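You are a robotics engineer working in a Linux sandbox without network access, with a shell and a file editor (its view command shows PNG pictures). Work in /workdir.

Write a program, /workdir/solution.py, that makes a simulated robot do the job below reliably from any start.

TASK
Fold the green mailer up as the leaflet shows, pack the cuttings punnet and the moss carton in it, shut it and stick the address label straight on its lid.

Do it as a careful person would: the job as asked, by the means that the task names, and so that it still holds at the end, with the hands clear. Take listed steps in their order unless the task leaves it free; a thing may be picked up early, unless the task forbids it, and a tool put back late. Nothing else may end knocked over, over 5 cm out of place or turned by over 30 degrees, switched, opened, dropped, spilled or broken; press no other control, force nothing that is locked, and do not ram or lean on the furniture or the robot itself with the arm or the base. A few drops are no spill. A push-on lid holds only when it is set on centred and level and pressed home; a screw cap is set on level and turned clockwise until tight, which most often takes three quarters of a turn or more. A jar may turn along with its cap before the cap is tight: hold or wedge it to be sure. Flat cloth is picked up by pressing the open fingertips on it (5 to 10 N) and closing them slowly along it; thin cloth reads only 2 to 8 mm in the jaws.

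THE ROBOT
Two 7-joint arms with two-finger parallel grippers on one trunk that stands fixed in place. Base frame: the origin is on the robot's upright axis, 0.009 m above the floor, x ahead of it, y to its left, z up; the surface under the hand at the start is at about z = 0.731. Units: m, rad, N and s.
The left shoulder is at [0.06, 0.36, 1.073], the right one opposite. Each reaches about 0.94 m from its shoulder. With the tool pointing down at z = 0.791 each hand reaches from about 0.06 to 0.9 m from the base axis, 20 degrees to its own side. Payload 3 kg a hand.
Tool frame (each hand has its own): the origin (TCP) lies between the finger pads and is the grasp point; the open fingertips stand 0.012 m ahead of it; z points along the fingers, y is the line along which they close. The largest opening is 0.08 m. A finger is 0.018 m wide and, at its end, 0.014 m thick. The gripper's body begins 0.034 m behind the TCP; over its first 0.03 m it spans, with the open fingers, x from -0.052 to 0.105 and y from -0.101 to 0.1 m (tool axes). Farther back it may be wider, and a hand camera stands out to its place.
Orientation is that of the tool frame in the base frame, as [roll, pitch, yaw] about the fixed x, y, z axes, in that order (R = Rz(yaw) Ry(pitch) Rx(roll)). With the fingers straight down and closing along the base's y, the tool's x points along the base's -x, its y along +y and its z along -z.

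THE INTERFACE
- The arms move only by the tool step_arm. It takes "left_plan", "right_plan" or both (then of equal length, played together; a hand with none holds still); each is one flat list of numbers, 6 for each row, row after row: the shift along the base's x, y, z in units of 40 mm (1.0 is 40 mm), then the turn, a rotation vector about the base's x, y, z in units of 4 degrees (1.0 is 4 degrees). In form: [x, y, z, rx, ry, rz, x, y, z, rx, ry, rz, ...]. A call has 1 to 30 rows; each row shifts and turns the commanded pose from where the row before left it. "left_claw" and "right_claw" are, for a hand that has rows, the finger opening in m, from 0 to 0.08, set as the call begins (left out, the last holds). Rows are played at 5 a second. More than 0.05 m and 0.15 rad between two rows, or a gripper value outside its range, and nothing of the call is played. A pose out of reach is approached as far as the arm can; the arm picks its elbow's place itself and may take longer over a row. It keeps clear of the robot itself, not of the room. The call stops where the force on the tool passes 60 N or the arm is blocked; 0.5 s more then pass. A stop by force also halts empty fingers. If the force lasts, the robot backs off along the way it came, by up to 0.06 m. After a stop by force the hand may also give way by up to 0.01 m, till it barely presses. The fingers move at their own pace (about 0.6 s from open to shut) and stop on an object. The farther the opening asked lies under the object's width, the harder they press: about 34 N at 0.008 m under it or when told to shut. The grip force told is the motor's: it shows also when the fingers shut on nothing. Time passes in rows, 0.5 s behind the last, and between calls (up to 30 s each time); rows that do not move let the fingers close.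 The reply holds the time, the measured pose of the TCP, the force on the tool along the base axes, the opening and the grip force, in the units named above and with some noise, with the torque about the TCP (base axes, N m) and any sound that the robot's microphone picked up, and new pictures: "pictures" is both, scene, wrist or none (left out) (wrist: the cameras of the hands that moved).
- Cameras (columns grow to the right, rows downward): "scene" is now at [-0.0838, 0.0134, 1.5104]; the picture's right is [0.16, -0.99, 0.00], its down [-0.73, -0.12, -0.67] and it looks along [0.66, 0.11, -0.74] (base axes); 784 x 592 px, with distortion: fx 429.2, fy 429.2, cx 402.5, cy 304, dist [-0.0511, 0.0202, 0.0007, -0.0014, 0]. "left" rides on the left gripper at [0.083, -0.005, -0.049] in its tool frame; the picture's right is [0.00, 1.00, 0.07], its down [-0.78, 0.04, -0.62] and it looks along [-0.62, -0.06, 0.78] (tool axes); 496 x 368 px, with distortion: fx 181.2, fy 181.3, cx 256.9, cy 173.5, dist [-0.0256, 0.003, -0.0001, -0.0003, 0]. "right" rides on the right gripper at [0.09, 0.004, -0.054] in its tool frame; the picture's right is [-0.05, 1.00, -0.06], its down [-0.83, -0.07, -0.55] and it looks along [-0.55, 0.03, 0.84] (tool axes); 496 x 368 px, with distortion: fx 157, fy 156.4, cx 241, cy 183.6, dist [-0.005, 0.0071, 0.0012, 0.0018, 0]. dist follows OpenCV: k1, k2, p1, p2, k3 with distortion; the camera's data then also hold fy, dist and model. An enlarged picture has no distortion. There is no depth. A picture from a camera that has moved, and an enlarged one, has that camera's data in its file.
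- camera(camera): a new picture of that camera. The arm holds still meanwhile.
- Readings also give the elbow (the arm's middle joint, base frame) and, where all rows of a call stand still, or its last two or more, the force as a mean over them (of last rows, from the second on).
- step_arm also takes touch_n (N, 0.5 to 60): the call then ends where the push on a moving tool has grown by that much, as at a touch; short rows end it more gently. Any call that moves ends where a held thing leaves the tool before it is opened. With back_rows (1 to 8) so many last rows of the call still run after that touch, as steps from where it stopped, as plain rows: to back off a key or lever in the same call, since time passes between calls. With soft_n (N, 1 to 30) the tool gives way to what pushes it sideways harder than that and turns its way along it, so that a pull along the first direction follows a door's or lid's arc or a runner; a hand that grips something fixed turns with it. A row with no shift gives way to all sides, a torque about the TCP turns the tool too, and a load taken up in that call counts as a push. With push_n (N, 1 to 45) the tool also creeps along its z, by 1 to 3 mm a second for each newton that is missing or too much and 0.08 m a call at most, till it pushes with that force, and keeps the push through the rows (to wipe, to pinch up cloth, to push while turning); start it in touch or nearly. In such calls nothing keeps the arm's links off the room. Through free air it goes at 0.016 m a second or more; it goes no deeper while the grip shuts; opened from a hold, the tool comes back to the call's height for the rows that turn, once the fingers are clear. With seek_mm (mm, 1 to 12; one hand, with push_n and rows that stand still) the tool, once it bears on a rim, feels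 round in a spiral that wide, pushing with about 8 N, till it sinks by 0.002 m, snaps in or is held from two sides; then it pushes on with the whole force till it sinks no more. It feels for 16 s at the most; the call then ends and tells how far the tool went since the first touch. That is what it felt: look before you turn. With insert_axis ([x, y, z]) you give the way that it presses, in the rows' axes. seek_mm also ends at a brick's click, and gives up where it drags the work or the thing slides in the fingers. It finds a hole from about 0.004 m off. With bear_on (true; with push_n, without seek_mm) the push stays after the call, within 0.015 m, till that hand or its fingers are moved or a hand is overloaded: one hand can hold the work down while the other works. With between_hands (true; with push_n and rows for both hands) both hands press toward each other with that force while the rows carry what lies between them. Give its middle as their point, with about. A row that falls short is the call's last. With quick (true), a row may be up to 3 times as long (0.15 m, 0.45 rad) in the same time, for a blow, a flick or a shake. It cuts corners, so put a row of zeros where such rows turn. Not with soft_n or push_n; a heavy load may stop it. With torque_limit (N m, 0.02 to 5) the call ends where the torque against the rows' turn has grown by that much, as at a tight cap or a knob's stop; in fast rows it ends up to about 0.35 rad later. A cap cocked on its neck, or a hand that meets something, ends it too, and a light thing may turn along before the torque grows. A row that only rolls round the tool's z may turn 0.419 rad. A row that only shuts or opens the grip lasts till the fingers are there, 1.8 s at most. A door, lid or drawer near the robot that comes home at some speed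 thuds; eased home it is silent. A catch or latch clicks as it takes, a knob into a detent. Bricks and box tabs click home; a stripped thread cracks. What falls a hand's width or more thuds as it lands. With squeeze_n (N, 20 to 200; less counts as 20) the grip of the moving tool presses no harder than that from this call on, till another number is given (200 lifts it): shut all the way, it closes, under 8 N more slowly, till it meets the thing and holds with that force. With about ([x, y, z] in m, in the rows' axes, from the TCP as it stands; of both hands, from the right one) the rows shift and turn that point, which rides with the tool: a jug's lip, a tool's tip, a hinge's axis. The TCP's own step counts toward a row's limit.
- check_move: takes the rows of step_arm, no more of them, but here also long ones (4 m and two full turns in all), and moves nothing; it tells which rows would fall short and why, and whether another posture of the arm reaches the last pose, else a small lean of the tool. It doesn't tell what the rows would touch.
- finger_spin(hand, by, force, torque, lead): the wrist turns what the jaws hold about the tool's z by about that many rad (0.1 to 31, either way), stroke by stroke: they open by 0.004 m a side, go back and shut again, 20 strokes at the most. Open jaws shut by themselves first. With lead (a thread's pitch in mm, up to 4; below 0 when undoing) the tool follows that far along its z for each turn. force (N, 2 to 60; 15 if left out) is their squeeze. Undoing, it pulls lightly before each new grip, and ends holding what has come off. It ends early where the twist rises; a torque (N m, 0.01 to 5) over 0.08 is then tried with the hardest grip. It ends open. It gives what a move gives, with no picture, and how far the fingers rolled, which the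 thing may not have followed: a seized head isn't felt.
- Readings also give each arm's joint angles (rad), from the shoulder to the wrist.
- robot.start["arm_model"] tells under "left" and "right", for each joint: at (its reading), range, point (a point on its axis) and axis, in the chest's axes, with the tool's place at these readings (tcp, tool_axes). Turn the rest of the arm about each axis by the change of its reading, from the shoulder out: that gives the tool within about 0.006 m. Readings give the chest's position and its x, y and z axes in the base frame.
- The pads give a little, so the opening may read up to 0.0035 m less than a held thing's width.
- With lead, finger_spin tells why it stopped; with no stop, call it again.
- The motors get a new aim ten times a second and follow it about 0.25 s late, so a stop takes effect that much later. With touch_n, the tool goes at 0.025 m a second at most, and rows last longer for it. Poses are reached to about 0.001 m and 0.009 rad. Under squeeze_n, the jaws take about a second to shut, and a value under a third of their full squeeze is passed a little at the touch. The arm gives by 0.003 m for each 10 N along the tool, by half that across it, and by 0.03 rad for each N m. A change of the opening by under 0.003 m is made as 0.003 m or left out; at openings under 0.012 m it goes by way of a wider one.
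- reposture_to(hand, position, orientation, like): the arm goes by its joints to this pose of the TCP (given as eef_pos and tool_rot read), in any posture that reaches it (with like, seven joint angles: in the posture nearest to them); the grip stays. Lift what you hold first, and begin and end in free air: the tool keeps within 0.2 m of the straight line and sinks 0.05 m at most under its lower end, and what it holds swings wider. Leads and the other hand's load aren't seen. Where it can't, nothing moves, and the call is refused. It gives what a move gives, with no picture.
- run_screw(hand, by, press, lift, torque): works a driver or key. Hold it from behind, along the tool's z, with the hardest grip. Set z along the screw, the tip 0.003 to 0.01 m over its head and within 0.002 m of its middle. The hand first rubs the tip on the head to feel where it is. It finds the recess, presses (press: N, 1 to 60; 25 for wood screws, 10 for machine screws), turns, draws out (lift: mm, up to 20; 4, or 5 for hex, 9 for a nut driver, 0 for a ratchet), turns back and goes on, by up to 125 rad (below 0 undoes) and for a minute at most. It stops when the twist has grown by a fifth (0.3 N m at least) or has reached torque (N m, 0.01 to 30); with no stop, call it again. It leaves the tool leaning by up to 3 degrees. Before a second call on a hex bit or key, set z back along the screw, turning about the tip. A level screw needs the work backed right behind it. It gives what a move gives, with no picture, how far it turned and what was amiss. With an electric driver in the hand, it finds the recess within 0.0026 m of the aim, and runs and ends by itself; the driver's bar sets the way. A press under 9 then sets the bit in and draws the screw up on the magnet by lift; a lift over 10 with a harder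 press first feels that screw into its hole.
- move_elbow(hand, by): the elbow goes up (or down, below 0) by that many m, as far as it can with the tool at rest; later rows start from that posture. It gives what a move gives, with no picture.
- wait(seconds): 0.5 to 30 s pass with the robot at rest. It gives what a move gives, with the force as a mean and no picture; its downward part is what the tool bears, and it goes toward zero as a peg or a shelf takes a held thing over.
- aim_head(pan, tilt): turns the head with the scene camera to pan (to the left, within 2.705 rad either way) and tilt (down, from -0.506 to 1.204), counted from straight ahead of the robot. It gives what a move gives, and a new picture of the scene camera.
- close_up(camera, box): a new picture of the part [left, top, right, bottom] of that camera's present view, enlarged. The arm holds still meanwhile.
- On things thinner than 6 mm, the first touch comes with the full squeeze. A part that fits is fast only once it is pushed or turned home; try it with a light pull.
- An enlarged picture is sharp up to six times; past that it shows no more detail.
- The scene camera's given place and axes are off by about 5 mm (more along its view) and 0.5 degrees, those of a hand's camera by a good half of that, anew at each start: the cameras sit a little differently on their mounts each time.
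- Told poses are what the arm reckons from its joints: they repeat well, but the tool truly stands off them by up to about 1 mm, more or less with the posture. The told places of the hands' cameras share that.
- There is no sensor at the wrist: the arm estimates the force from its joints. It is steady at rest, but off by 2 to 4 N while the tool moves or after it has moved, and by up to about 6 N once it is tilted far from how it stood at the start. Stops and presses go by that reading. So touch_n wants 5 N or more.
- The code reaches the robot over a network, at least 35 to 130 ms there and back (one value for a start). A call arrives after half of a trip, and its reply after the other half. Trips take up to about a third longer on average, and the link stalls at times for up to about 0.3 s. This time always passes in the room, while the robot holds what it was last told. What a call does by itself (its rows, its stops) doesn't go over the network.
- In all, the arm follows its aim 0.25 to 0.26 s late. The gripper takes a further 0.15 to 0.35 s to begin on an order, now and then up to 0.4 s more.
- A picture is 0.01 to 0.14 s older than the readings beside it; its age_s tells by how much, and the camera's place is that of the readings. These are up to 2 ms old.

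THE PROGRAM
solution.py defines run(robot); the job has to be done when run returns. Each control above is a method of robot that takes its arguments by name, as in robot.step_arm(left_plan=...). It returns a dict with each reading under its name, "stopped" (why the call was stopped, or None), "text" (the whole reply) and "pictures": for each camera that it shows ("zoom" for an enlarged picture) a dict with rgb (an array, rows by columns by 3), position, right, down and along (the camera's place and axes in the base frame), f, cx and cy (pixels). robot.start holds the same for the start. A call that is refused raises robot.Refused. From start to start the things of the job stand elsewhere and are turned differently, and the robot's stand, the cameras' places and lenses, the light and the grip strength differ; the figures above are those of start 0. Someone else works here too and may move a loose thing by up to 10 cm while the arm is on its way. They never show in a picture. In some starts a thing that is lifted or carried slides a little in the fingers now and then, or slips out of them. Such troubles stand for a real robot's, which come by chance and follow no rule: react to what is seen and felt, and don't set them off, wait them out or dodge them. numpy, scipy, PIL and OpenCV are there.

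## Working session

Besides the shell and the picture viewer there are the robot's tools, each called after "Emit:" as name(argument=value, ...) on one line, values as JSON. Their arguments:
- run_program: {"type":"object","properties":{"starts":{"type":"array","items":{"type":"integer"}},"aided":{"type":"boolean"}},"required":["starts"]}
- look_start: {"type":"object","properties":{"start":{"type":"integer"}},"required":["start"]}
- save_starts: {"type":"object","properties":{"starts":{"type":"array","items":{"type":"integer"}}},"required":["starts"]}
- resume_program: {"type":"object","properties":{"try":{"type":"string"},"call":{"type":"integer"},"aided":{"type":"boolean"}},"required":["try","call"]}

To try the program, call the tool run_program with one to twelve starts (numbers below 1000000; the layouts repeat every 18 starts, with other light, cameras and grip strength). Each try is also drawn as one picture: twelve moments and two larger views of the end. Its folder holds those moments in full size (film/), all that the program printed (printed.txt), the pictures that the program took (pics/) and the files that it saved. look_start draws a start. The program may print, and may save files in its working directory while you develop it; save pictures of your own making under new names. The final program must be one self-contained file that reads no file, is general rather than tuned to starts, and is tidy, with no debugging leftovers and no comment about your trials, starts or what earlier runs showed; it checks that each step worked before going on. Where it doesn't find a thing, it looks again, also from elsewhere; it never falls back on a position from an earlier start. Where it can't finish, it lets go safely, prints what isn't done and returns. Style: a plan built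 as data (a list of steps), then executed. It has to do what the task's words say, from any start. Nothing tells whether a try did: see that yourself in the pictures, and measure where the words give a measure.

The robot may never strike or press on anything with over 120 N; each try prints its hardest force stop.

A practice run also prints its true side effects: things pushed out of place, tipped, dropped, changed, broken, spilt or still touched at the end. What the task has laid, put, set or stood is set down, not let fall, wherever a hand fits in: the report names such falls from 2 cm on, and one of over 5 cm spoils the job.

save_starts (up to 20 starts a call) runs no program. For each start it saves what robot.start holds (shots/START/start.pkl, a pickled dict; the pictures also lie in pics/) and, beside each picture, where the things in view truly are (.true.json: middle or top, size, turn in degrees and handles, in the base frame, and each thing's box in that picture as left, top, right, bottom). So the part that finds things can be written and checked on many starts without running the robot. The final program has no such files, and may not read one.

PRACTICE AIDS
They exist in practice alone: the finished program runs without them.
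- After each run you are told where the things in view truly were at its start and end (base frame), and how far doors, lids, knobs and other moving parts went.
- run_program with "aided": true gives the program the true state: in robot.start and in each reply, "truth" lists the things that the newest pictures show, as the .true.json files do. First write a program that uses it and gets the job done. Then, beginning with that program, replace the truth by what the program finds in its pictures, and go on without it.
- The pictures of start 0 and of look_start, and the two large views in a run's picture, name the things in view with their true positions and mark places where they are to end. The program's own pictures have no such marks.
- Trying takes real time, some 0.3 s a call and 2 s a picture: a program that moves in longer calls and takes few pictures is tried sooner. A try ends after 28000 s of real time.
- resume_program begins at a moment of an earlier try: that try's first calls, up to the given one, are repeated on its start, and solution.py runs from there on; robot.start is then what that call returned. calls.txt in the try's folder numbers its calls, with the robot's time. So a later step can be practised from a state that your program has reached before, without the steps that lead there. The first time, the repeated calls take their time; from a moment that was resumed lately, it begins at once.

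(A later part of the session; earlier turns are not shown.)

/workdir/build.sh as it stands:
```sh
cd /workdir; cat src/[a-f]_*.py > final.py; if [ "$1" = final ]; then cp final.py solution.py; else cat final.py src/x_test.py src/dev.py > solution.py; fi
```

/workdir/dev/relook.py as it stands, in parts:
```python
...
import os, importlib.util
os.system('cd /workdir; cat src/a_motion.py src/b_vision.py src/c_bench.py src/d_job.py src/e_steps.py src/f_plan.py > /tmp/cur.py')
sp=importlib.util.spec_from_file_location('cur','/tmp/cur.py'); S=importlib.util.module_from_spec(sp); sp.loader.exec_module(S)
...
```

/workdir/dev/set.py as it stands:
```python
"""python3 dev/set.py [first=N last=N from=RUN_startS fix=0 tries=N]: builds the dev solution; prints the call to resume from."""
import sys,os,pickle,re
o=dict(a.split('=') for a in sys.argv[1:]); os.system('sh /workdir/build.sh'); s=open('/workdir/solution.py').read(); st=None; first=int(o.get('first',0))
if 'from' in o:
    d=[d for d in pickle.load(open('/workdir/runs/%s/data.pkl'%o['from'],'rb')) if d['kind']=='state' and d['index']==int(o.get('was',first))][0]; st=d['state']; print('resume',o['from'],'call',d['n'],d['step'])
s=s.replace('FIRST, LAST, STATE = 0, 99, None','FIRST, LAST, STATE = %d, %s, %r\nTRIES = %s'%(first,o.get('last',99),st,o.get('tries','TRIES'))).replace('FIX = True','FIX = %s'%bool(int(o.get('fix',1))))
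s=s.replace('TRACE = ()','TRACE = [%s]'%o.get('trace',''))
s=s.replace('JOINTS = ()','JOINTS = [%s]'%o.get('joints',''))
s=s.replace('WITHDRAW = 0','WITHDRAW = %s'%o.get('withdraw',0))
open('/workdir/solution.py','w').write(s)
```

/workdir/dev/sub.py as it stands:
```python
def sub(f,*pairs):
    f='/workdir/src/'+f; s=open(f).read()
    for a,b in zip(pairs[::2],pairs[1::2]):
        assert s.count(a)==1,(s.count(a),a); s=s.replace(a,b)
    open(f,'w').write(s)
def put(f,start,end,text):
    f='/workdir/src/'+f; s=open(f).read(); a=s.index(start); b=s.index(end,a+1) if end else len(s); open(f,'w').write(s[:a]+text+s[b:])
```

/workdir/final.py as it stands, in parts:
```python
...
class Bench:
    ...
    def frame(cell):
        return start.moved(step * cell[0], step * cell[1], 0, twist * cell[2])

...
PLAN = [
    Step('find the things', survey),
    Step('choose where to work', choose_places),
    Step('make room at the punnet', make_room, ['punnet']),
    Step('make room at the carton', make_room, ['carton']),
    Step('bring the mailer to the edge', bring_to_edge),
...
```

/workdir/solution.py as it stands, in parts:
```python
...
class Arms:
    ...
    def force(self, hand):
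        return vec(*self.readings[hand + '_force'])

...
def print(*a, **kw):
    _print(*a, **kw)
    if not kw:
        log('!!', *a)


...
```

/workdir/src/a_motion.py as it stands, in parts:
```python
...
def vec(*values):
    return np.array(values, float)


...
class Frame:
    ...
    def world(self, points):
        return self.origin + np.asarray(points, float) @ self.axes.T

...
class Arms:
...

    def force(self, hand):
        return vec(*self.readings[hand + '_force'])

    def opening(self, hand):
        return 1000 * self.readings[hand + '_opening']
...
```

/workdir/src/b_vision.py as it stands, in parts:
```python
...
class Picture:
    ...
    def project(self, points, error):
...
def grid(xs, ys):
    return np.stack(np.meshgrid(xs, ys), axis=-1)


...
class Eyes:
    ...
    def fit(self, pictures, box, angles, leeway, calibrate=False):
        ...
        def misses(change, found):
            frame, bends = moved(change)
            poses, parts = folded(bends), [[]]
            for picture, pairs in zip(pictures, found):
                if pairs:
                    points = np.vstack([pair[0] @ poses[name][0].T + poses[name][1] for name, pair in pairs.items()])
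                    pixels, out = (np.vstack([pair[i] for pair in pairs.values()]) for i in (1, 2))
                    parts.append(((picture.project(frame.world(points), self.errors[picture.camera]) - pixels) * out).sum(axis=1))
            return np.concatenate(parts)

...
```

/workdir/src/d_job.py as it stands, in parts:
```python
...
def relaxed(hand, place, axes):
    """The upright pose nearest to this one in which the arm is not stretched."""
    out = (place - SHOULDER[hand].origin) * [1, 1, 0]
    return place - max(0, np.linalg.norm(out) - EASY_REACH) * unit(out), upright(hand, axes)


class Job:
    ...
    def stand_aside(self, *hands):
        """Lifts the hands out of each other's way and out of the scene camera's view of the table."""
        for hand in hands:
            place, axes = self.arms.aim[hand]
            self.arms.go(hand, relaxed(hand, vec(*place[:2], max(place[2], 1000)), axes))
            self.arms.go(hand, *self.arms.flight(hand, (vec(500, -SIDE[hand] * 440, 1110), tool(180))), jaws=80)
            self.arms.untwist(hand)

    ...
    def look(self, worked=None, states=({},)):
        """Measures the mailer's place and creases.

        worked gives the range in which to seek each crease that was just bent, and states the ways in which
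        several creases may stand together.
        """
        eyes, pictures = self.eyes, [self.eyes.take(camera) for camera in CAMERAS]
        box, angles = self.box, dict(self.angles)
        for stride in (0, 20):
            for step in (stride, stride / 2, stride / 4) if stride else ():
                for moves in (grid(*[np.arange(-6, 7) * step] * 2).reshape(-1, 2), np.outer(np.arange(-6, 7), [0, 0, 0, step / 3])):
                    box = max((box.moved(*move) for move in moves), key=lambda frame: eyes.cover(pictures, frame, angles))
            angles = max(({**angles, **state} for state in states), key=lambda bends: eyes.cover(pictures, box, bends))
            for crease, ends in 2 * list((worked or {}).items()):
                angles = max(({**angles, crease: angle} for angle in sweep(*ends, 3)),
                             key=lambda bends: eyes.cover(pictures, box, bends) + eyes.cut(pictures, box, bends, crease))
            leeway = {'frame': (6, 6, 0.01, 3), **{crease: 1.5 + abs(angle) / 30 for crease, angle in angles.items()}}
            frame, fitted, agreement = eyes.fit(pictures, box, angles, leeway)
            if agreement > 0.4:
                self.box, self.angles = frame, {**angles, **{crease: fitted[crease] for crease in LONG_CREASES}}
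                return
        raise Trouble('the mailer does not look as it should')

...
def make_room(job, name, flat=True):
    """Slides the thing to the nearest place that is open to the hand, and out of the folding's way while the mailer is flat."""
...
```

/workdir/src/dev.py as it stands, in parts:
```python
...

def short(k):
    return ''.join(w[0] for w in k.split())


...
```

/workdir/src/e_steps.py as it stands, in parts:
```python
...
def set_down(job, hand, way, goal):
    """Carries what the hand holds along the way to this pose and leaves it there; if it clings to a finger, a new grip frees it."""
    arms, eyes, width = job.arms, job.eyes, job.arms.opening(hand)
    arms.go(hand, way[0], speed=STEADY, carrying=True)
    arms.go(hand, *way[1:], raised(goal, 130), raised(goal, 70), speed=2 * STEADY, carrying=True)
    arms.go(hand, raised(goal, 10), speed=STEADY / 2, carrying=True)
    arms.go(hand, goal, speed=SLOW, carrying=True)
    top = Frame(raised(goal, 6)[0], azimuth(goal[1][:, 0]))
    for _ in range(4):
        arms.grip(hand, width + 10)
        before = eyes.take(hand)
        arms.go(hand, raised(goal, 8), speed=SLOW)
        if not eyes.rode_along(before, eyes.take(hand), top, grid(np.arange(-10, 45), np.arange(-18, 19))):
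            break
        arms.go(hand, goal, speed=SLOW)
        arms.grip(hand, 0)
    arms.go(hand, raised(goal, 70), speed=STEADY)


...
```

Emit:
resume_program(try="047_start14", call=442, aided=true)

```text
start 14: the program ran to its end; ended at 911 s after 176 calls; force stops 0; side effects: none; picture: runs/050_start14/film.png
truly, at the start (base frame, m): green mailer middle [0.447, 0.318, 0.749], turned -45.0 degrees; cuttings punnet middle [0.58, -0.101, 0.758], turned -164.0 degrees; green mailer inside top [0.45, 0.321, 0.75], turned -45.0 degrees; moss carton middle [0.454, 0.01, 0.756], turned 116.0 degrees; address label middle [0.554, 0.048, 0.823], turned -90.0 degrees; mailer leaflet middle [0.815, -0.022, 0.889], turned -81.0 degrees; green mailer back wall middle [0.505, 0.377, 0.749], turned to -0.0 degrees (shut 90.0, open 0.0); label feeder middle [0.599, 0.048, 0.785], turned -90.0 degrees; green mailer front wall middle [0.389, 0.259, 0.749], turned to 0.0 degrees (shut 90.0, open 0.0); green mailer left outer wall middle [0.361, 0.403, 0.749], turned to -0.0 degrees (shut 90.0, open 0.0); green mailer right outer wall middle [0.532, 0.234, 0.749], turned to -0.0 degrees (shut 90.0, open 0.0); green mailer left back ear middle [0.428, 0.452, 0.749], turned to 0.0 degrees (shut 90.0, open 0.0); green mailer right back ear middle [0.581, 0.301, 0.749], turned to 0.0 degrees (shut 90.0, open 0.0); green mailer left front ear middle [0.313, 0.336, 0.749], turned to -0.0 degrees (shut 90.0, open 0.0); green mailer right front ear middle [0.466, 0.185, 0.749], turned to -0.0 degrees (shut 90.0, open 0.0); green mailer lid middle [0.562, 0.435, 0.749], turned to -0.0 degrees (shut 90.0, open 0.0)
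truly, at the end (base frame, m): green mailer middle [0.441, 0.227, 0.749], turned -85.0 degrees; address label middle [0.554, 0.048, 0.823], turned -90.0 degrees; clear pane middle [0.53, -0.331, 0.803], turned -115.0 degrees; clear pane middle [0.562, -0.346, 0.803], turned -115.0 degrees; green mailer left wall top middle [0.433, 0.312, 0.812], turned to 94.8 degrees (shut 90.0, open 0.0); clear pane middle [0.599, -0.363, 0.803], turned -115.0 degrees; clear pane middle [0.628, -0.376, 0.803], turned -115.0 degrees; green mailer left lid wing middle [0.436, 0.3, 0.787], turned to 98.6 degrees (shut 90.0, open 0.0); green mailer left outer wall middle [0.433, 0.315, 0.781], turned to 89.6 degrees (shut 90.0, open 0.0); green mailer left inner wall middle [0.433, 0.308, 0.781], turned to 84.6 degrees (shut 90.0, open 0.0); pane holder middle [0.581, -0.355, 0.76], turned -115.0 degrees; green mailer lid middle [0.441, 0.227, 0.81], turned to 91.5 degrees (shut 90.0, open 0.0); corner post middle [0.728, -0.404, 0.814], turned -94.0 degrees; corner post middle [0.731, -0.368, 0.814], turned -94.0 degrees; green mailer back wall middle [0.491, 0.231, 0.781], turned to 91.1 degrees (shut 90.0, open 0.0); corner post middle [0.733, -0.332, 0.814], turned -94.0 degrees
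truly, parts that move: green mailer back wall turns from 90 (shut) to 0 (open) degrees: -0 at the start, -0 to 146 on the way, 91.1 at the end; green mailer front wall turns from 90 (shut) to 0 (open) degrees: 0 at the start, 0 to 141.5 on the way, 89.2 at the end; green mailer left outer wall turns from 90 (shut) to 0 (open) degrees: -0 at the start, -2 to 90.4 on the way, 89.6 at the end; green mailer right outer wall turns from 90 (shut) to 0 (open) degrees: -0 at the start, -2 to 90.4 on the way, 89.6 at the end; green mailer left back ear turns from 90 (shut) to 0 (open) degrees: 0 at the start, -21.4 to 149.2 on the way, 89.5 at the end; green mailer right back ear turns from 90 (shut) to 0 (open) degrees: 0 at the start, -21.4 to 155.7 on the way, 89.4 at the end; green mailer left front ear turns from 90 (shut) to 0 (open) degrees: -0 at the start, -10.3 to 155.8 on the way, 89.4 at the end; green mailer right front ear turns from 90 (shut) to 0 (open) degrees: -0 at the start, -10.3 to 151.1 on the way, 89.4 at the end
The mailer is folded, packed, shut and labelled.
```

```bash
cd /workdir; cut -c1-110 runs/050_start14/log.txt | sed -n '14,70p' | sed 's/ o[-0-9,]*//'; python3 dev/set.py first=15 last=18 was=15 from=047_start22 fix=0 joints=15,16
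```

```text
48 793s   find carton 026_right True [-0.  0.] 0
51 794s p27 r 195,-32,101 g76 F-3,1,1
54 796s p29 r 162,-11,100 g76 F-2,0,1
55 796s   find carton 031_right True [-1. -0.] 0
58 797s p32 r 162,-11,100 g76 F-2,1,1
61 800s p34 r 206,-7,101 g76 F-2,-1,3
62 800s   find carton 036_right True [-1.  1.] 0
65 802s p37 r 206,-6,25 g38 F-2,-1,2
68 804s p39 r 206,-6,18 g14 F-2,0,4
71 805s p41 r 205,-6,17 g14 F1,-2,10
74 807s p43 r 206,-26,17 g14 F-2,2,6 C=181,-24,8,-162,0
77 808s p45 r 206,-27,57 g14 F-1,0,2
80 809s p47 r 206,-28,130 g14 F-1,-2,2
83 811s p49 r 206,-27,130 g76 F-3,0,1
86 812s p51 r 206,-27,100 g76 F-3,-1,2
87 812s   find carton 053_right True [-1.  0.] 0
90 813s p54 r 206,-27,100 g76 F-3,-1,2
93 816s p56 r 161,-31,99 g76 F-3,-1,2
94 816s   find carton 058_right True [-1.  0.] 0
97 818s p59 r 162,-31,50 g76 F-3,1,4
100 820s p61 r 162,-31,4 g76 F-2,1,3
103 823s p63 r 163,-31,5 g36 F-1,1,3
106 824s p65 r 163,-31,5 g36 F-2,1,3
109 826s p67 r 163,-31,45 g36 F-1,0,0 C=182,-24,49,-162,0
112 831s p69 r -20,2,100 g36 F-1,3,5 C=0,2,103,-180,0
115 834s p71 r -19,2,40 g36 F-2,-1,4 C=0,2,43,-180,0 l=-64
118 835s p73 r -19,3,31 g36 F-2,2,5 C=0,3,34,-180,0 l=-74
121 837s p75 r -20,3,30 g46 F-2,0,6
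125 838s p78 r -19,3,38 g46 F-3,1,2 l=-65
126 838s   rode 077_right [0.32 0.58] (array([ 2.,  7., 13.]), 0) (array([ 0.,  3., 33.]), 0)
129 840s p81 r -20,2,99 g46 F-1,-1,1 l=-53
132 842s p83 r -9,-9,150 g76 F-3,1,1
133 842s   find carton 085_right True [-1.  0.] -1
136 844s p86 r 251,-11,150 g76 F-3,2,2
139 845s p88 r 251,1,150 g76 F-3,0,4
142 845s   look 090 0.79 d=0.9,-1.6,-0.1 
142 845s STEP 21 shut the lid | before: 30 10
150 853s   look 093 0.82 d=-0.7,-1.2,-0.3 
160 878s   > stopped in row 3 (right hand): the held thing left the tool; the comma
172 901s   look 096 0.83 d=0.7,-0.2,-0.1 l=92 tf=88 
176 911s !! The mailer is folded, packed, shut and labelled.
176 911s END
resume 047_start22 call 337 fold the right wing
```

Emit:
resume_program(try="047_start22", call=337, aided=true)

```text
start 22: the program ran to its end; ended at 704 s after 79 calls; force stops 0; side effects: none; picture: runs/051_start22/film.png
truly, at the start (base frame, m): green mailer middle [0.574, 0.393, 0.744], turned -55.0 degrees; cuttings punnet middle [0.711, -0.023, 0.754], turned -146.0 degrees; green mailer inside top [0.578, 0.396, 0.746], turned -55.0 degrees; moss carton middle [0.586, 0.096, 0.751], turned 122.0 degrees; address label middle [0.687, 0.115, 0.818], turned -53.0 degrees; green mailer left front ear middle [0.446, 0.434, 0.744], turned to -0.0 degrees (shut 90.0, open 0.0); clear pane middle [0.642, -0.272, 0.795], turned -75.0 degrees; green mailer front wall middle [0.507, 0.346, 0.744], turned to 0.0 degrees (shut 90.0, open 0.0); clear pane middle [0.675, -0.263, 0.795], turned -75.0 degrees; green mailer left outer wall middle [0.505, 0.492, 0.744], turned to -0.0 degrees (shut 90.0, open 0.0); green mailer left wall top middle [0.485, 0.52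, 0.744], turned to -0.0 degrees (shut 90.0, open 0.0); label feeder middle [0.723, 0.142, 0.78], turned -53.0 degrees; clear pane middle [0.711, -0.253, 0.795], turned -75.0 degrees; green mailer left inner wall middle [0.466, 0.548, 0.744], turned to -0.0 degrees (shut 90.0, open 0.0); clear pane middle [0.741, -0.245, 0.795], turned -75.0 degrees; pane holder middle [0.693, -0.258, 0.754], turned -75.0 degrees
truly, at the end (base frame, m): green mailer middle [0.503, 0.258, 0.744], turned -80.0 degrees; cuttings punnet middle [0.711, -0.023, 0.754], turned -146.0 degrees; green mailer inside top [0.507, 0.258, 0.746], turned -80.0 degrees; moss carton middle [0.549, 0.06, 0.751], turned 127.0 degrees; address label middle [0.687, 0.115, 0.818], turned -53.0 degrees; green mailer left lid wing middle [0.568, 0.345, 0.855], turned to 97.3 degrees (shut 90.0, open 0.0); green mailer tuck flap middle [0.628, 0.28, 0.893], turned to 67.1 degrees (shut 90.0, open 0.0); green mailer left wall top middle [0.488, 0.341, 0.807], turned to 95.0 degrees (shut 90.0, open 0.0); green mailer lid middle [0.594, 0.274, 0.837], turned to -53.0 degrees (shut 90.0, open 0.0); green mailer left outer wall middle [0.487, 0.345, 0.776], turned to 89.6 degrees (shut 90.0, open 0.0); green mailer left inner wall middle [0.489, 0.338, 0.776], turned to 84.4 degrees (shut 90.0, open 0.0); green mailer right lid wing middle [0.594, 0.198, 0.855], turned to 95.4 degrees (shut 90.0, open 0.0); green mailer back wall middle [0.554, 0.267, 0.776], turned to 89.2 degrees (shut 90.0, open 0.0); clear pane middle [0.642, -0.272, 0.795], turned -75.0 degrees; green mailer front wall middle [0.452, 0.248, 0.775], turned to 90.0 degrees (shut 90.0, open 0.0); clear pane middle [0.675, -0.263, 0.795],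 turned -75.0 degrees
truly, parts that move: green mailer left front ear turns from 90 (shut) to 0 (open) degrees: -0 at the start, -0 to 89.5 on the way, 89.4 at the end; green mailer front wall turns from 90 (shut) to 0 (open) degrees: 0 at the start, 0 to 90 on the way, 90 at the end; green mailer left outer wall turns from 90 (shut) to 0 (open) degrees: -0 at the start, -0 to 89.8 on the way, 89.6 at the end; green mailer left wall top turns from 90 (shut) to 0 (open) degrees: -0 at the start, -0 to 95.2 on the way, 95 at the end; green mailer left inner wall turns from 90 (shut) to 0 (open) degrees: -0 at the start, -0 to 88.3 on the way, 84.4 at the end; green mailer left lid wing turns from 90 (shut) to 0 (open) degrees: 98 at the start, 97.3 to 98 on the way, 97.3 at the end; green mailer right wall top turns from 90 (shut) to 0 (open) degrees: 90.8 at the start, 90.7 to 90.8 on the way, 90.7 at the end; green mailer right inner wall turns from 90 (shut) to 0 (open) degrees: 88.6 at the start, 88.6 to 88.6 on the way, 88.6 at the end
The mailer is folded, packed, shut and labelled.
```

```bash
cd /workdir; grep -v " q " runs/051_start22/log.txt | cut -c1-120; grep " q " runs/051_start22/log.txt | tail -11 | head -3; sh build.sh final; python3 - <<'E'
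import ast,re,collections
s=open('solution.py').read(); t=ast.parse(s)
names=collections.Counter(re.findall(r'[A-Za-z_]\w*',s))
for n in ast.walk(t):
    if isinstance(n,(ast.FunctionDef,ast.ClassDef)) and names[n.name]<2: print('unused def',n.name)
    if isinstance(n,ast.Name) and isinstance(n.ctx,ast.Store) and names[n.id]<2: print('unused',n.id)
    if isinstance(n,ast.FunctionDef):
        st={x.id for x in ast.walk(n) if isinstance(x,ast.Name) and isinstance(x.ctx,ast.Store)}|{a.arg for a in n.args.args}; ld={x.id for x in ast.walk(n) if isinstance(x,ast.Name) and isinstance(x.ctx,ast.Load)}
        if st-ld-{'_','self'}: print(n.name,st-ld)
print(len(s.split('\n')),[(i+1,len(l)) for i,l in enumerate(s.split('\n')) if len(l)>128], s.count('.force('))
E
```

```text
1 562s STEP 15 turn the box back | before: 0 0
2 564s STEP 16 fold the right wing | before: 2 3
11 575s   look 001 0.78 d=-0.4,-0.7,0.4 fw=90 bw=90 lfe=89 lbe=86? low=90 lwt=92 liw=88 llw=98 rfe=86? rbe=92? row=90 rw
21 589s   look 004 0.81 d=0.7,-0.4,0.4 
34 618s   look 007 0.71 d=1.1,-0.7,0.0 lfe=95? rlw=96 
34 618s STEP 17 draw the box near | before: 23 5
42 632s   look 010 0.84 d=0.1,-1.2,-0.0 lfe=90 
45 643s STEP 18 fold the tuck flap | before: 3 5
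52 651s   look 013 0.81 d=-0.5,-1.2,0.5 
62 663s   look 016 0.79 d=1.0,-1.5,0.0 
75 693s   look 019 0.72 d=1.4,-1.8,0.1 l=-53 tf=67 
79 704s !! The mailer is folded, packed, shut and labelled.
79 704s END
17 586s   q step [ 0.55  0.63  0.32  1.63 -0.24  0.91 -0.81]
18 589s   q step [ 0.85  0.61 -0.04  1.63  0.03  0.9   1.13]
22 594s   q step [0.44 1.14 0.43 1.15 1.15 0.78 1.07]
unused def run
unused def force
1555 [(490, 130), (704, 132), (1319, 132)] 0
```

```bash
cd /workdir/dev; python3 - <<'E'
from sub import *
sub('a_motion.py',"""    def force(self, hand):
        return vec(*self.readings[hand + '_force'])

""","")
sub('dev.py',"def short(k):","Arms.force = lambda self, hand: vec(*self.readings[hand + '_force'])\n\n\ndef short(k):")
sub('b_vision.py',"""                    parts.append(((picture.project(frame.world(points), self.errors[picture.camera]) - pixels) * out).sum(axis=1))
""","""                    expected = picture.project(frame.world(points), self.errors[picture.camera])
                    parts.append(((expected - pixels) * out).sum(axis=1))
""")
sub('d_job.py',"""                for moves in (grid(*[np.arange(-6, 7) * step] * 2).reshape(-1, 2), np.outer(np.arange(-6, 7), [0, 0, 0, step / 3])):
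""","""                steps = np.arange(-6, 7) * step
                for moves in (grid(steps, steps).reshape(-1, 2), np.outer(steps, [0, 0, 0, 1 / 3])):
""")
sub('e_steps.py','''"""Carries what the hand holds along the way to this pose and leaves it there; if it clings to a finger, a new grip frees it."""''',
'''"""Carries what the hand holds to the goal and leaves it there; if it clings to a finger, a new grip frees it."""''')
E
cd ..; sh build.sh final; python3 -c "import solution"
```

```text
(no output)
```

Emit:
run_program(starts=[108,109,110,111,112,113,114,115,116,117,122,123], aided=false)

```text
start 108: the program ran to its end; ended at 915 s after 550 calls; force stops 0; side effects: none; picture: runs/052_start108/film.png
truly, at the start (base frame, m): green mailer middle [0.658, 0.362, 0.733], turned 142.0 degrees; cuttings punnet middle [0.589, -0.063, 0.742], turned 52.0 degrees; green mailer inside top [0.656, 0.359, 0.734], turned 142.0 degrees; moss carton middle [0.621, -0.229, 0.74], turned -178.0 degrees; address label middle [0.699, -0.026, 0.807], turned -78.0 degrees; green mailer back wall middle [0.607, 0.296, 0.733], turned to -0.0 degrees (shut 90.0, open 0.0); green mailer right back ear middle [0.523, 0.363, 0.733], turned to 0.0 degrees (shut 90.0, open 0.0); green mailer right outer wall middle [0.563, 0.435, 0.733], turned to -0.0 degrees (shut 90.0, open 0.0); green mailer right wall top middle [0.535, 0.456, 0.733], turned to -0.0 degrees (shut 90.0, open 0.0); green mailer lid middle [0.558, 0.232, 0.733], turned to -0.0 degrees (shut 90.0, open 0.0); green mailer right lid wing middle [0.478, 0.293, 0.733], turned to 0.0 degrees (shut 90.0, open 0.0); green mailer front wall middle [0.709, 0.427, 0.733], turned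 to 0.0 degrees (shut 90.0, open 0.0); green mailer right front ear middle [0.623, 0.492, 0.733], turned to -0.0 degrees (shut 90.0, open 0.0); green mailer right inner wall middle [0.509, 0.477, 0.733], turned to -0.0 degrees (shut 90.0, open 0.0); green mailer left back ear middle [0.693, 0.232, 0.733], turned to 0.0 degrees (shut 90.0, open 0.0); green mailer left outer wall middle [0.753, 0.288, 0.733], turned to -0.0 degrees (shut 90.0, open 0.0)
truly, at the end (base frame, m): green mailer middle [0.54, 0.158, 0.733], turned -71.0 degrees; address label middle [0.547, 0.138, 0.795], turned -71.0 degrees; clear pane middle [0.652, -0.432, 0.789], turned -47.0 degrees; light switch rocker middle [0.866, 0.435, 1.184], turned to 7.0 degrees (shut -7.0, open 7.0); clear pane middle [0.682, -0.404, 0.789], turned -47.0 degrees; green mailer left wall top middle [0.513, 0.239, 0.795], turned to 94.8 degrees (shut 90.0, open 0.0); clear pane middle [0.71, -0.378, 0.789], turned -47.0 degrees; green mailer left outer wall middle [0.512, 0.242, 0.764], turned to 89.6 degrees (shut 90.0, open 0.0); green mailer left lid wing middle [0.518, 0.228, 0.771], turned to 99.2 degrees (shut 90.0, open 0.0); green mailer left inner wall middle [0.514, 0.235, 0.764], turned to 84.6 degrees (shut 90.0, open 0.0); clear pane middle [0.738, -0.352, 0.789], turned -47.0 degrees; green mailer left front ear middle [0.485, 0.229, 0.763], turned to 89.5 degrees (shut 90.0, open 0.0); pane holder middle [0.695, -0.392, 0.744], turned -47.0 degrees; green mailer lid middle [0.541, 0.158, 0.793], turned to 91.5 degrees (shut 90.0, open 0.0)
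truly, parts that move: green mailer back wall turns from 90 (shut) to 0 (open) degrees: -0 at the start, -0 to 146.6 on the way, 91.1 at the end; green mailer right back ear turns from 90 (shut) to 0 (open) degrees: 0 at the start, -24 to 156.2 on the way, 89.4 at the end; green mailer right outer wall turns from 90 (shut) to 0 (open) degrees: -0 at the start, -2 to 90.4 on the way, 89.6 at the end; green mailer right wall top turns from 90 (shut) to 0 (open) degrees: -0 at the start, -0.3 to 92.8 on the way, 92.6 at the end; green mailer lid turns from 90 (shut) to 0 (open) degrees: -0 at the start, -87.5 to 91.5 on the way, 91.5 at the end; green mailer right lid wing turns from 90 (shut) to 0 (open) degrees: 0 at the start, 0 to 166 on the way, 98.5 at the end; green mailer front wall turns from 90 (shut) to 0 (open) degrees: 0 at the start, 0 to 142.4 on the way, 89.3 at the end; green mailer right front ear turns from 90 (shut) to 0 (open) degrees: -0 at the start, -12.3 to 149.9 on the way, 89.4 at the end
The mailer is folded, packed, shut and labelled.

start 109: the program ran to its end; ended at 1120 s after 665 calls; force stops 0; side effects: none; picture: runs/052_start109/film.png
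truly, at the start (base frame, m): green mailer middle [0.487, 0.145, 0.736], turned -99.0 degrees; cuttings punnet middle [0.497, -0.423, 0.746], turned -39.0 degrees; green mailer inside top [0.491, 0.144, 0.738], turned -99.0 degrees; moss carton middle [0.371, -0.183, 0.743], turned 68.0 degrees; address label middle [0.491, -0.254, 0.81], turned -81.0 degrees; mailer leaflet middle [0.689, -0.357, 0.876], turned -103.0 degrees; label feeder middle [0.536, -0.247, 0.772], turned -81.0 degrees; green mailer lid middle [0.65, 0.118, 0.736], turned to -0.0 degrees (shut 90.0, open 0.0); green mailer left lid wing middle [0.666, 0.217, 0.736], turned to 0.0 degrees (shut 90.0, open 0.0); green mailer back wall middle [0.57, 0.131, 0.736], turned to -0.0 degrees (shut 90.0, open 0.0); green mailer left back ear middle [0.585, 0.238, 0.736], turned to 0.0 degrees (shut 90.0, open 0.0); green mailer tuck flap middle [0.726, 0.106, 0.736], turned to -0.0 degrees (shut 90.0, open 0.0); green mailer right lid wing middle [0.634, 0.019, 0.736], turned to 0.0 degrees (shut 90.0, open 0.0); green mailer right back ear middle [0.551, 0.025, 0.736], turned to 0.0 degrees (shut 90.0, open 0.0); light switch rocker middle [0.873, 0.11, 1.188], turned to 7.0 degrees (shut -7.0, open 7.0); green mailer left outer wall middle [0.507, 0.263, 0.736], turned to -0.0 degrees (shut 90.0, open 0.0)
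truly, at the end (base frame, m): green mailer middle [0.483, 0.159, 0.736], turned -102.0 degrees; address label middle [0.479, 0.14, 0.799], turned -102.0 degrees; corner post middle [0.504, -0.581, 0.804], turned -102.0 degrees; mailer leaflet middle [0.689, -0.357, 0.876], turned -103.0 degrees; corner post middle [0.496, -0.618, 0.804], turned -102.0 degrees; green mailer left wall top middle [0.501, 0.243, 0.799], turned to 94.7 degrees (shut 90.0, open 0.0); corner post middle [0.488, -0.655, 0.804], turned -102.0 degrees; clear pane middle [0.349, -0.586, 0.793], turned -138.0 degrees; clear pane middle [0.323, -0.558, 0.793], turned -138.0 degrees; clear pane middle [0.374, -0.614, 0.793], turned -138.0 degrees; clear pane middle [0.295, -0.527, 0.793], turned -138.0 degrees; label feeder middle [0.536, -0.247, 0.772], turned -81.0 degrees; green mailer left outer wall middle [0.502, 0.246, 0.768], turned to 89.6 degrees (shut 90.0, open 0.0); green mailer left front ear middle [0.473, 0.249, 0.767], turned to 89.5 degrees (shut 90.0, open 0.0); green mailer left lid wing middle [0.5, 0.232, 0.774], turned to 96.4 degrees (shut 90.0, open 0.0); green mailer left inner wall middle [0.5, 0.239, 0.768], turned to 84.6 degrees (shut 90.0, open 0.0)
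truly, parts that move: green mailer lid turns from 90 (shut) to 0 (open) degrees: -0 at the start, -87.5 to 91.5 on the way, 91.5 at the end; green mailer left lid wing turns from 90 (shut) to 0 (open) degrees: 0 at the start, 0 to 165.4 on the way, 96.4 at the end; green mailer back wall turns from 90 (shut) to 0 (open) degrees: -0 at the start, -0 to 146.3 on the way, 91.1 at the end; green mailer left back ear turns from 90 (shut) to 0 (open) degrees: 0 at the start, -23.1 to 149.7 on the way, 89.5 at the end; green mailer tuck flap turns from 90 (shut) to 0 (open) degrees: -0 at the start, -0 to 114.6 on the way, 88.1 at the end; green mailer right lid wing turns from 90 (shut) to 0 (open) degrees: 0 at the start, 0 to 167.7 on the way, 98.8 at the end; green mailer right back ear turns from 90 (shut) to 0 (open) degrees: 0 at the start, -23.1 to 148.3 on the way, 89.4 at the end; light switch rocker turns from -7 (shut) to 7 (open) degrees: 7 at the start, 7 to 7 on the way, 7 at the end
Could not fold the right ears in: a pose is out of reach for the right hand
Could not press the label down: the lid stands at 84 degrees
Could not press the label down: the lid stands at 84 degrees
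Could not press the label down: the lid stands at 84 degrees
Could not press the label down: the lid stands at 84 degrees
Not done: press the label down.

start 110: the program ran to its end; ended at 982 s after 568 calls; force stops 0; side effects: none; picture: runs/052_start110/film.png
truly, at the start (base frame, m): green mailer middle [0.566, 0.419, 0.751], turned -59.0 degrees; cuttings punnet middle [0.54, -0.066, 0.761], turned 41.0 degrees; green mailer inside top [0.57, 0.421, 0.753], turned -59.0 degrees; moss carton middle [0.483, 0.06, 0.759], turned 93.0 degrees; address label middle [0.593, 0.098, 0.825], turned -69.0 degrees; clear pane middle [0.552, -0.254, 0.804], turned -135.0 degrees; label feeder middle [0.635, 0.114, 0.787], turned -69.0 degrees; green mailer front wall middle [0.496, 0.377, 0.751], turned to 0.0 degrees (shut 90.0, open 0.0); green mailer left front ear middle [0.441, 0.469, 0.751], turned to -0.0 degrees (shut 90.0, open 0.0); green mailer left outer wall middle [0.505, 0.522, 0.751], turned to -0.0 degrees (shut 90.0, open 0.0); clear pane middle [0.577, -0.279, 0.804], turned -135.0 degrees; green mailer back wall middle [0.638, 0.462, 0.751], turned to -0.0 degrees (shut 90.0, open 0.0); green mailer left wall top middle [0.487, 0.552, 0.751], turned to -0.0 degrees (shut 90.0, open 0.0); green mailer left back ear middle [0.581, 0.554, 0.751], turned to 0.0 degrees (shut 90.0, open 0.0); green mailer right front ear middle [0.552, 0.285, 0.751], turned to -0.0 degrees (shut 90.0, open 0.0); green mailer right outer wall middle [0.628, 0.317, 0.751], turned to -0.0 degrees (shut 90.0, open 0.0)
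truly, at the end (base frame, m): green mailer middle [0.493, 0.289, 0.751], turned -79.0 degrees; address label middle [0.496, 0.27, 0.814], turned -80.0 degrees; green mailer left wall top middle [0.477, 0.373, 0.814], turned to 94.7 degrees (shut 90.0, open 0.0); green mailer left lid wing middle [0.481, 0.362, 0.789], turned to 98.8 degrees (shut 90.0, open 0.0); green mailer lid middle [0.493, 0.29, 0.812], turned to 91.5 degrees (shut 90.0, open 0.0); green mailer left outer wall middle [0.476, 0.376, 0.783], turned to 89.6 degrees (shut 90.0, open 0.0); green mailer left inner wall middle [0.478, 0.369, 0.783], turned to 84.6 degrees (shut 90.0, open 0.0); green mailer left front ear middle [0.448, 0.368, 0.782], turned to 89.5 degrees (shut 90.0, open 0.0); light switch rocker middle [0.833, 0.526, 1.203], turned to 7.0 degrees (shut -7.0, open 7.0); clear pane middle [0.627, -0.328, 0.804], turned -135.0 degrees; clear pane middle [0.605, -0.306, 0.804], turned -135.0 degrees; clear pane middle [0.577, -0.279, 0.804], turned -135.0 degrees; green mailer back wall middle [0.543, 0.299, 0.783], turned to 91.1 degrees (shut 90.0, open 0.0); clear pane middle [0.552, -0.254, 0.804], turned -135.0 degrees; green mailer front wall middle [0.442, 0.28, 0.783], turned to 89.2 degrees (shut 90.0, open 0.0); green mailer tuck flap middle [0.445, 0.28, 0.782], turned to 88.1 degrees (shut 90.0, open 0.0)
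truly, parts that move: green mailer front wall turns from 90 (shut) to 0 (open) degrees: 0 at the start, 0 to 142.6 on the way, 89.2 at the end; green mailer left front ear turns from 90 (shut) to 0 (open) degrees: -0 at the start, -12.7 to 153.6 on the way, 89.5 at the end; green mailer left outer wall turns from 90 (shut) to 0 (open) degrees: -0 at the start, -2 to 90.4 on the way, 89.6 at the end; green mailer back wall turns from 90 (shut) to 0 (open) degrees: -0 at the start, -0 to 146.6 on the way, 91.1 at the end; green mailer left wall top turns from 90 (shut) to 0 (open) degrees: -0 at the start, -0.5 to 99.4 on the way, 94.7 at the end; green mailer left back ear turns from 90 (shut) to 0 (open) degrees: 0 at the start, -23.8 to 153 on the way, 89.5 at the end; green mailer right front ear turns from 90 (shut) to 0 (open) degrees: -0 at the start, -12.7 to 149.9 on the way, 89.4 at the end; green mailer right outer wall turns from 90 (shut) to 0 (open) degrees: -0 at the start, -2 to 90.4 on the way, 89.6 at the end
The mailer is folded, packed, shut and labelled.

start 111: the program ran to its end; ended at 908 s after 539 calls; force stops 0; side effects: none; picture: runs/052_start111/film.png
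truly, at the start (base frame, m): green mailer middle [0.595, 0.171, 0.749], turned -5.0 degrees; cuttings punnet middle [0.42, -0.282, 0.759], turned 0.0 degrees; green mailer inside top [0.595, 0.175, 0.751], turned -5.0 degrees; moss carton middle [0.423, -0.09, 0.756], turned -154.0 degrees; address label middle [0.535, -0.141, 0.823], turned -109.0 degrees; mailer leaflet middle [0.722, -0.269, 0.889], turned -100.0 degrees; label feeder middle [0.578, -0.156, 0.785], turned -109.0 degrees; green mailer left outer wall middle [0.476, 0.182, 0.749], turned to -0.0 degrees (shut 90.0, open 0.0); green mailer left back ear middle [0.495, 0.262, 0.749], turned to 0.0 degrees (shut 90.0, open 0.0); green mailer left wall top middle [0.441, 0.186, 0.749], turned to -0.0 degrees (shut 90.0, open 0.0); green mailer left inner wall middle [0.407, 0.189, 0.749], turned to -0.0 degrees (shut 90.0, open 0.0); green mailer back wall middle [0.603, 0.254, 0.749], turned to -0.0 degrees (shut 90.0, open 0.0); green mailer left front ear middle [0.48, 0.1, 0.749], turned to -0.0 degrees (shut 90.0, open 0.0); green mailer left lid wing middle [0.511, 0.344, 0.749], turned to 0.0 degrees (shut 90.0, open 0.0); green mailer front wall middle [0.587, 0.089, 0.749], turned to 0.0 degrees (shut 90.0, open 0.0); corner post middle [0.535, -0.502, 0.811], turned -95.0 degrees
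truly, at the end (base frame, m): green mailer middle [0.469, 0.202, 0.749], turned -99.0 degrees; address label middle [0.466, 0.186, 0.812], turned -100.0 degrees; corner post middle [0.535, -0.502, 0.811], turned -95.0 degrees; clear pane middle [0.455, -0.49, 0.801], turned -127.0 degrees; corner post middle [0.532, -0.536, 0.811], turned -95.0 degrees; clear pane middle [0.427, -0.469, 0.801], turned -127.0 degrees; clear pane middle [0.397, -0.446, 0.801], turned -127.0 degrees; corner post middle [0.528, -0.57, 0.811], turned -95.0 degrees; green mailer left wall top middle [0.482, 0.287, 0.812], turned to 94.8 degrees (shut 90.0, open 0.0); clear pane middle [0.369, -0.425, 0.801], turned -127.0 degrees; corner post middle [0.525, -0.605, 0.811], turned -95.0 degrees; green mailer left outer wall middle [0.483, 0.29, 0.781], turned to 89.6 degrees (shut 90.0, open 0.0); pane holder middle [0.412, -0.457, 0.759], turned -127.0 degrees; green mailer left lid wing middle [0.482, 0.275, 0.787], turned to 99.0 degrees (shut 90.0, open 0.0); green mailer left inner wall middle [0.482, 0.283, 0.781], turned to 84.6 degrees (shut 90.0, open 0.0); green mailer left front ear middle [0.453, 0.291, 0.78], turned to 89.4 degrees (shut 90.0, open 0.0)
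truly, parts that move: green mailer left outer wall turns from 90 (shut) to 0 (open) degrees: -0 at the start, -2 to 90.4 on the way, 89.6 at the end; green mailer left back ear turns from 90 (shut) to 0 (open) degrees: 0 at the start, -23.4 to 154.2 on the way, 89.5 at the end; green mailer left wall top turns from 90 (shut) to 0 (open) degrees: -0 at the start, -0.5 to 99.1 on the way, 94.8 at the end; green mailer left inner wall turns from 90 (shut) to 0 (open) degrees: -0 at the start, -0 to 109.6 on the way, 84.6 at the end; green mailer back wall turns from 90 (shut) to 0 (open) degrees: -0 at the start, -0 to 146.3 on the way, 91.1 at the end; green mailer left front ear turns from 90 (shut) to 0 (open) degrees: -0 at the start, -13.2 to 152.8 on the way, 89.4 at the end; green mailer left lid wing turns from 90 (shut) to 0 (open) degrees: 0 at the start, 0 to 166 on the way, 99 at the end; green mailer front wall turns from 90 (shut) to 0 (open) degrees: 0 at the start, 0 to 142.8 on the way, 89.3 at the end
The mailer is folded, packed, shut and labelled.

start 112: the program ran to its end; ended at 997 s after 604 calls; force stops 0; side effects: none; picture: runs/052_start112/film.png
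truly, at the start (base frame, m): green mailer middle [0.574, 0.393, 0.744], turned -55.0 degrees; cuttings punnet middle [0.711, -0.023, 0.754], turned -146.0 degrees; green mailer inside top [0.578, 0.396, 0.746], turned -55.0 degrees; moss carton middle [0.586, 0.096, 0.751], turned 122.0 degrees; address label middle [0.687, 0.115, 0.818], turned -53.0 degrees; green mailer left outer wall middle [0.505, 0.492, 0.744], turned to -0.0 degrees (shut 90.0, open 0.0); green mailer left front ear middle [0.446, 0.434, 0.744], turned to -0.0 degrees (shut 90.0, open 0.0); green mailer left wall top middle [0.485, 0.52, 0.744], turned to -0.0 degrees (shut 90.0, open 0.0); green mailer left inner wall middle [0.466, 0.548, 0.744], turned to -0.0 degrees (shut 90.0, open 0.0); green mailer left back ear middle [0.579, 0.528, 0.744], turned to 0.0 degrees (shut 90.0, open 0.0); green mailer front wall middle [0.507, 0.346, 0.744], turned to 0.0 degrees (shut 90.0, open 0.0); green mailer back wall middle [0.642, 0.441, 0.744], turned to -0.0 degrees (shut 90.0, open 0.0); green mailer left lid wing middle [0.651, 0.57, 0.744], turned to 0.0 degrees (shut 90.0, open 0.0); green mailer right front ear middle [0.569, 0.258, 0.744], turned to -0.0 degrees (shut 90.0, open 0.0); green mailer lid middle [0.709, 0.488, 0.744], turned to -0.0 degrees (shut 90.0, open 0.0); green mailer right outer wall middle [0.643, 0.295, 0.744], turned to -0.0 degrees (shut 90.0, open 0.0)
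truly, at the end (base frame, m): green mailer middle [0.507, 0.263, 0.744], turned -78.0 degrees; address label middle [0.51, 0.244, 0.807], turned -79.0 degrees; green mailer left wall top middle [0.49, 0.346, 0.807], turned to 94.7 degrees (shut 90.0, open 0.0); green mailer left lid wing middle [0.493, 0.337, 0.782], turned to 94.7 degrees (shut 90.0, open 0.0); green mailer left outer wall middle [0.489, 0.35, 0.776], turned to 89.6 degrees (shut 90.0, open 0.0); green mailer left inner wall middle [0.491, 0.343, 0.776], turned to 84.6 degrees (shut 90.0, open 0.0); green mailer lid middle [0.507, 0.263, 0.805], turned to 91.5 degrees (shut 90.0, open 0.0); green mailer left front ear middle [0.461, 0.34, 0.774], turned to 89.5 degrees (shut 90.0, open 0.0); green mailer back wall middle [0.557, 0.273, 0.776], turned to 91.1 degrees (shut 90.0, open 0.0); clear pane middle [0.642, -0.272, 0.795], turned -75.0 degrees; green mailer front wall middle [0.456, 0.252, 0.775], turned to 89.3 degrees (shut 90.0, open 0.0); green mailer tuck flap middle [0.459, 0.253, 0.774], turned to 88.1 degrees (shut 90.0, open 0.0); green mailer right wall top middle [0.524, 0.179, 0.807], turned to 86.3 degrees (shut 90.0, open 0.0); clear pane middle [0.675, -0.263, 0.795], turned -75.0 degrees; green mailer right lid wing middle [0.523, 0.19, 0.782], turned to 96.3 degrees (shut 90.0, open 0.0); green mailer right inner wall middle [0.523, 0.183, 0.777], turned to 93.1 degrees (shut 90.0, open 0.0)
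truly, parts that move: green mailer left outer wall turns from 90 (shut) to 0 (open) degrees: -0 at the start, -2 to 90.4 on the way, 89.6 at the end; green mailer left front ear turns from 90 (shut) to 0 (open) degrees: -0 at the start, -11.4 to 156.3 on the way, 89.5 at the end; green mailer left wall top turns from 90 (shut) to 0 (open) degrees: -0 at the start, -0.4 to 98.3 on the way, 94.7 at the end; green mailer left inner wall turns from 90 (shut) to 0 (open) degrees: -0 at the start, -0 to 104.1 on the way, 84.6 at the end; green mailer left back ear turns from 90 (shut) to 0 (open) degrees: 0 at the start, -23.3 to 149 on the way, 89.5 at the end; green mailer front wall turns from 90 (shut) to 0 (open) degrees: 0 at the start, 0 to 141.9 on the way, 89.3 at the end; green mailer back wall turns from 90 (shut) to 0 (open) degrees: -0 at the start, -0 to 146.4 on the way, 91.1 at the end; green mailer left lid wing turns from 90 (shut) to 0 (open) degrees: 0 at the start, 0 to 163.2 on the way, 94.7 at the end
Could not pack the punnet: stopped in row 1 (right hand): the held thing left the tool; the commanded pose is now the measured one
The mailer is folded, packed, shut and labelled.

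start 113: the program ran to its end; ended at 1001 s after 559 calls; force stops 0; side effects: none; picture: runs/052_start113/film.png
truly, at the start (base frame, m): green mailer middle [0.608, 0.361, 0.736], turned -168.0 degrees; cuttings punnet middle [0.576, 0.036, 0.745], turned -162.0 degrees; green mailer inside top [0.609, 0.357, 0.737], turned -168.0 degrees; moss carton middle [0.51, -0.251, 0.743], turned -84.0 degrees; address label middle [0.543, -0.083, 0.81], turned -71.0 degrees; label feeder middle [0.586, -0.068, 0.772], turned -71.0 degrees; mailer leaflet middle [0.78, -0.138, 0.876], turned -89.0 degrees; green mailer right front ear middle [0.486, 0.418, 0.736], turned to -0.0 degrees (shut 90.0, open 0.0); green mailer right outer wall middle [0.491, 0.336, 0.736], turned to -0.0 degrees (shut 90.0, open 0.0); green mailer right wall top middle [0.457, 0.328, 0.736], turned to -0.0 degrees (shut 90.0, open 0.0); green mailer right inner wall middle [0.424, 0.321, 0.736], turned to -0.0 degrees (shut 90.0, open 0.0); green mailer front wall middle [0.591, 0.442, 0.736], turned to 0.0 degrees (shut 90.0, open 0.0); green mailer right back ear middle [0.52, 0.259, 0.736], turned to 0.0 degrees (shut 90.0, open 0.0); green mailer back wall middle [0.626, 0.28, 0.736], turned to -0.0 degrees (shut 90.0, open 0.0); green mailer tuck flap middle [0.659, 0.125, 0.736], turned to -0.0 degrees (shut 90.0, open 0.0); green mailer right lid wing middle [0.545, 0.179, 0.736], turned to 0.0 degrees (shut 90.0, open 0.0)
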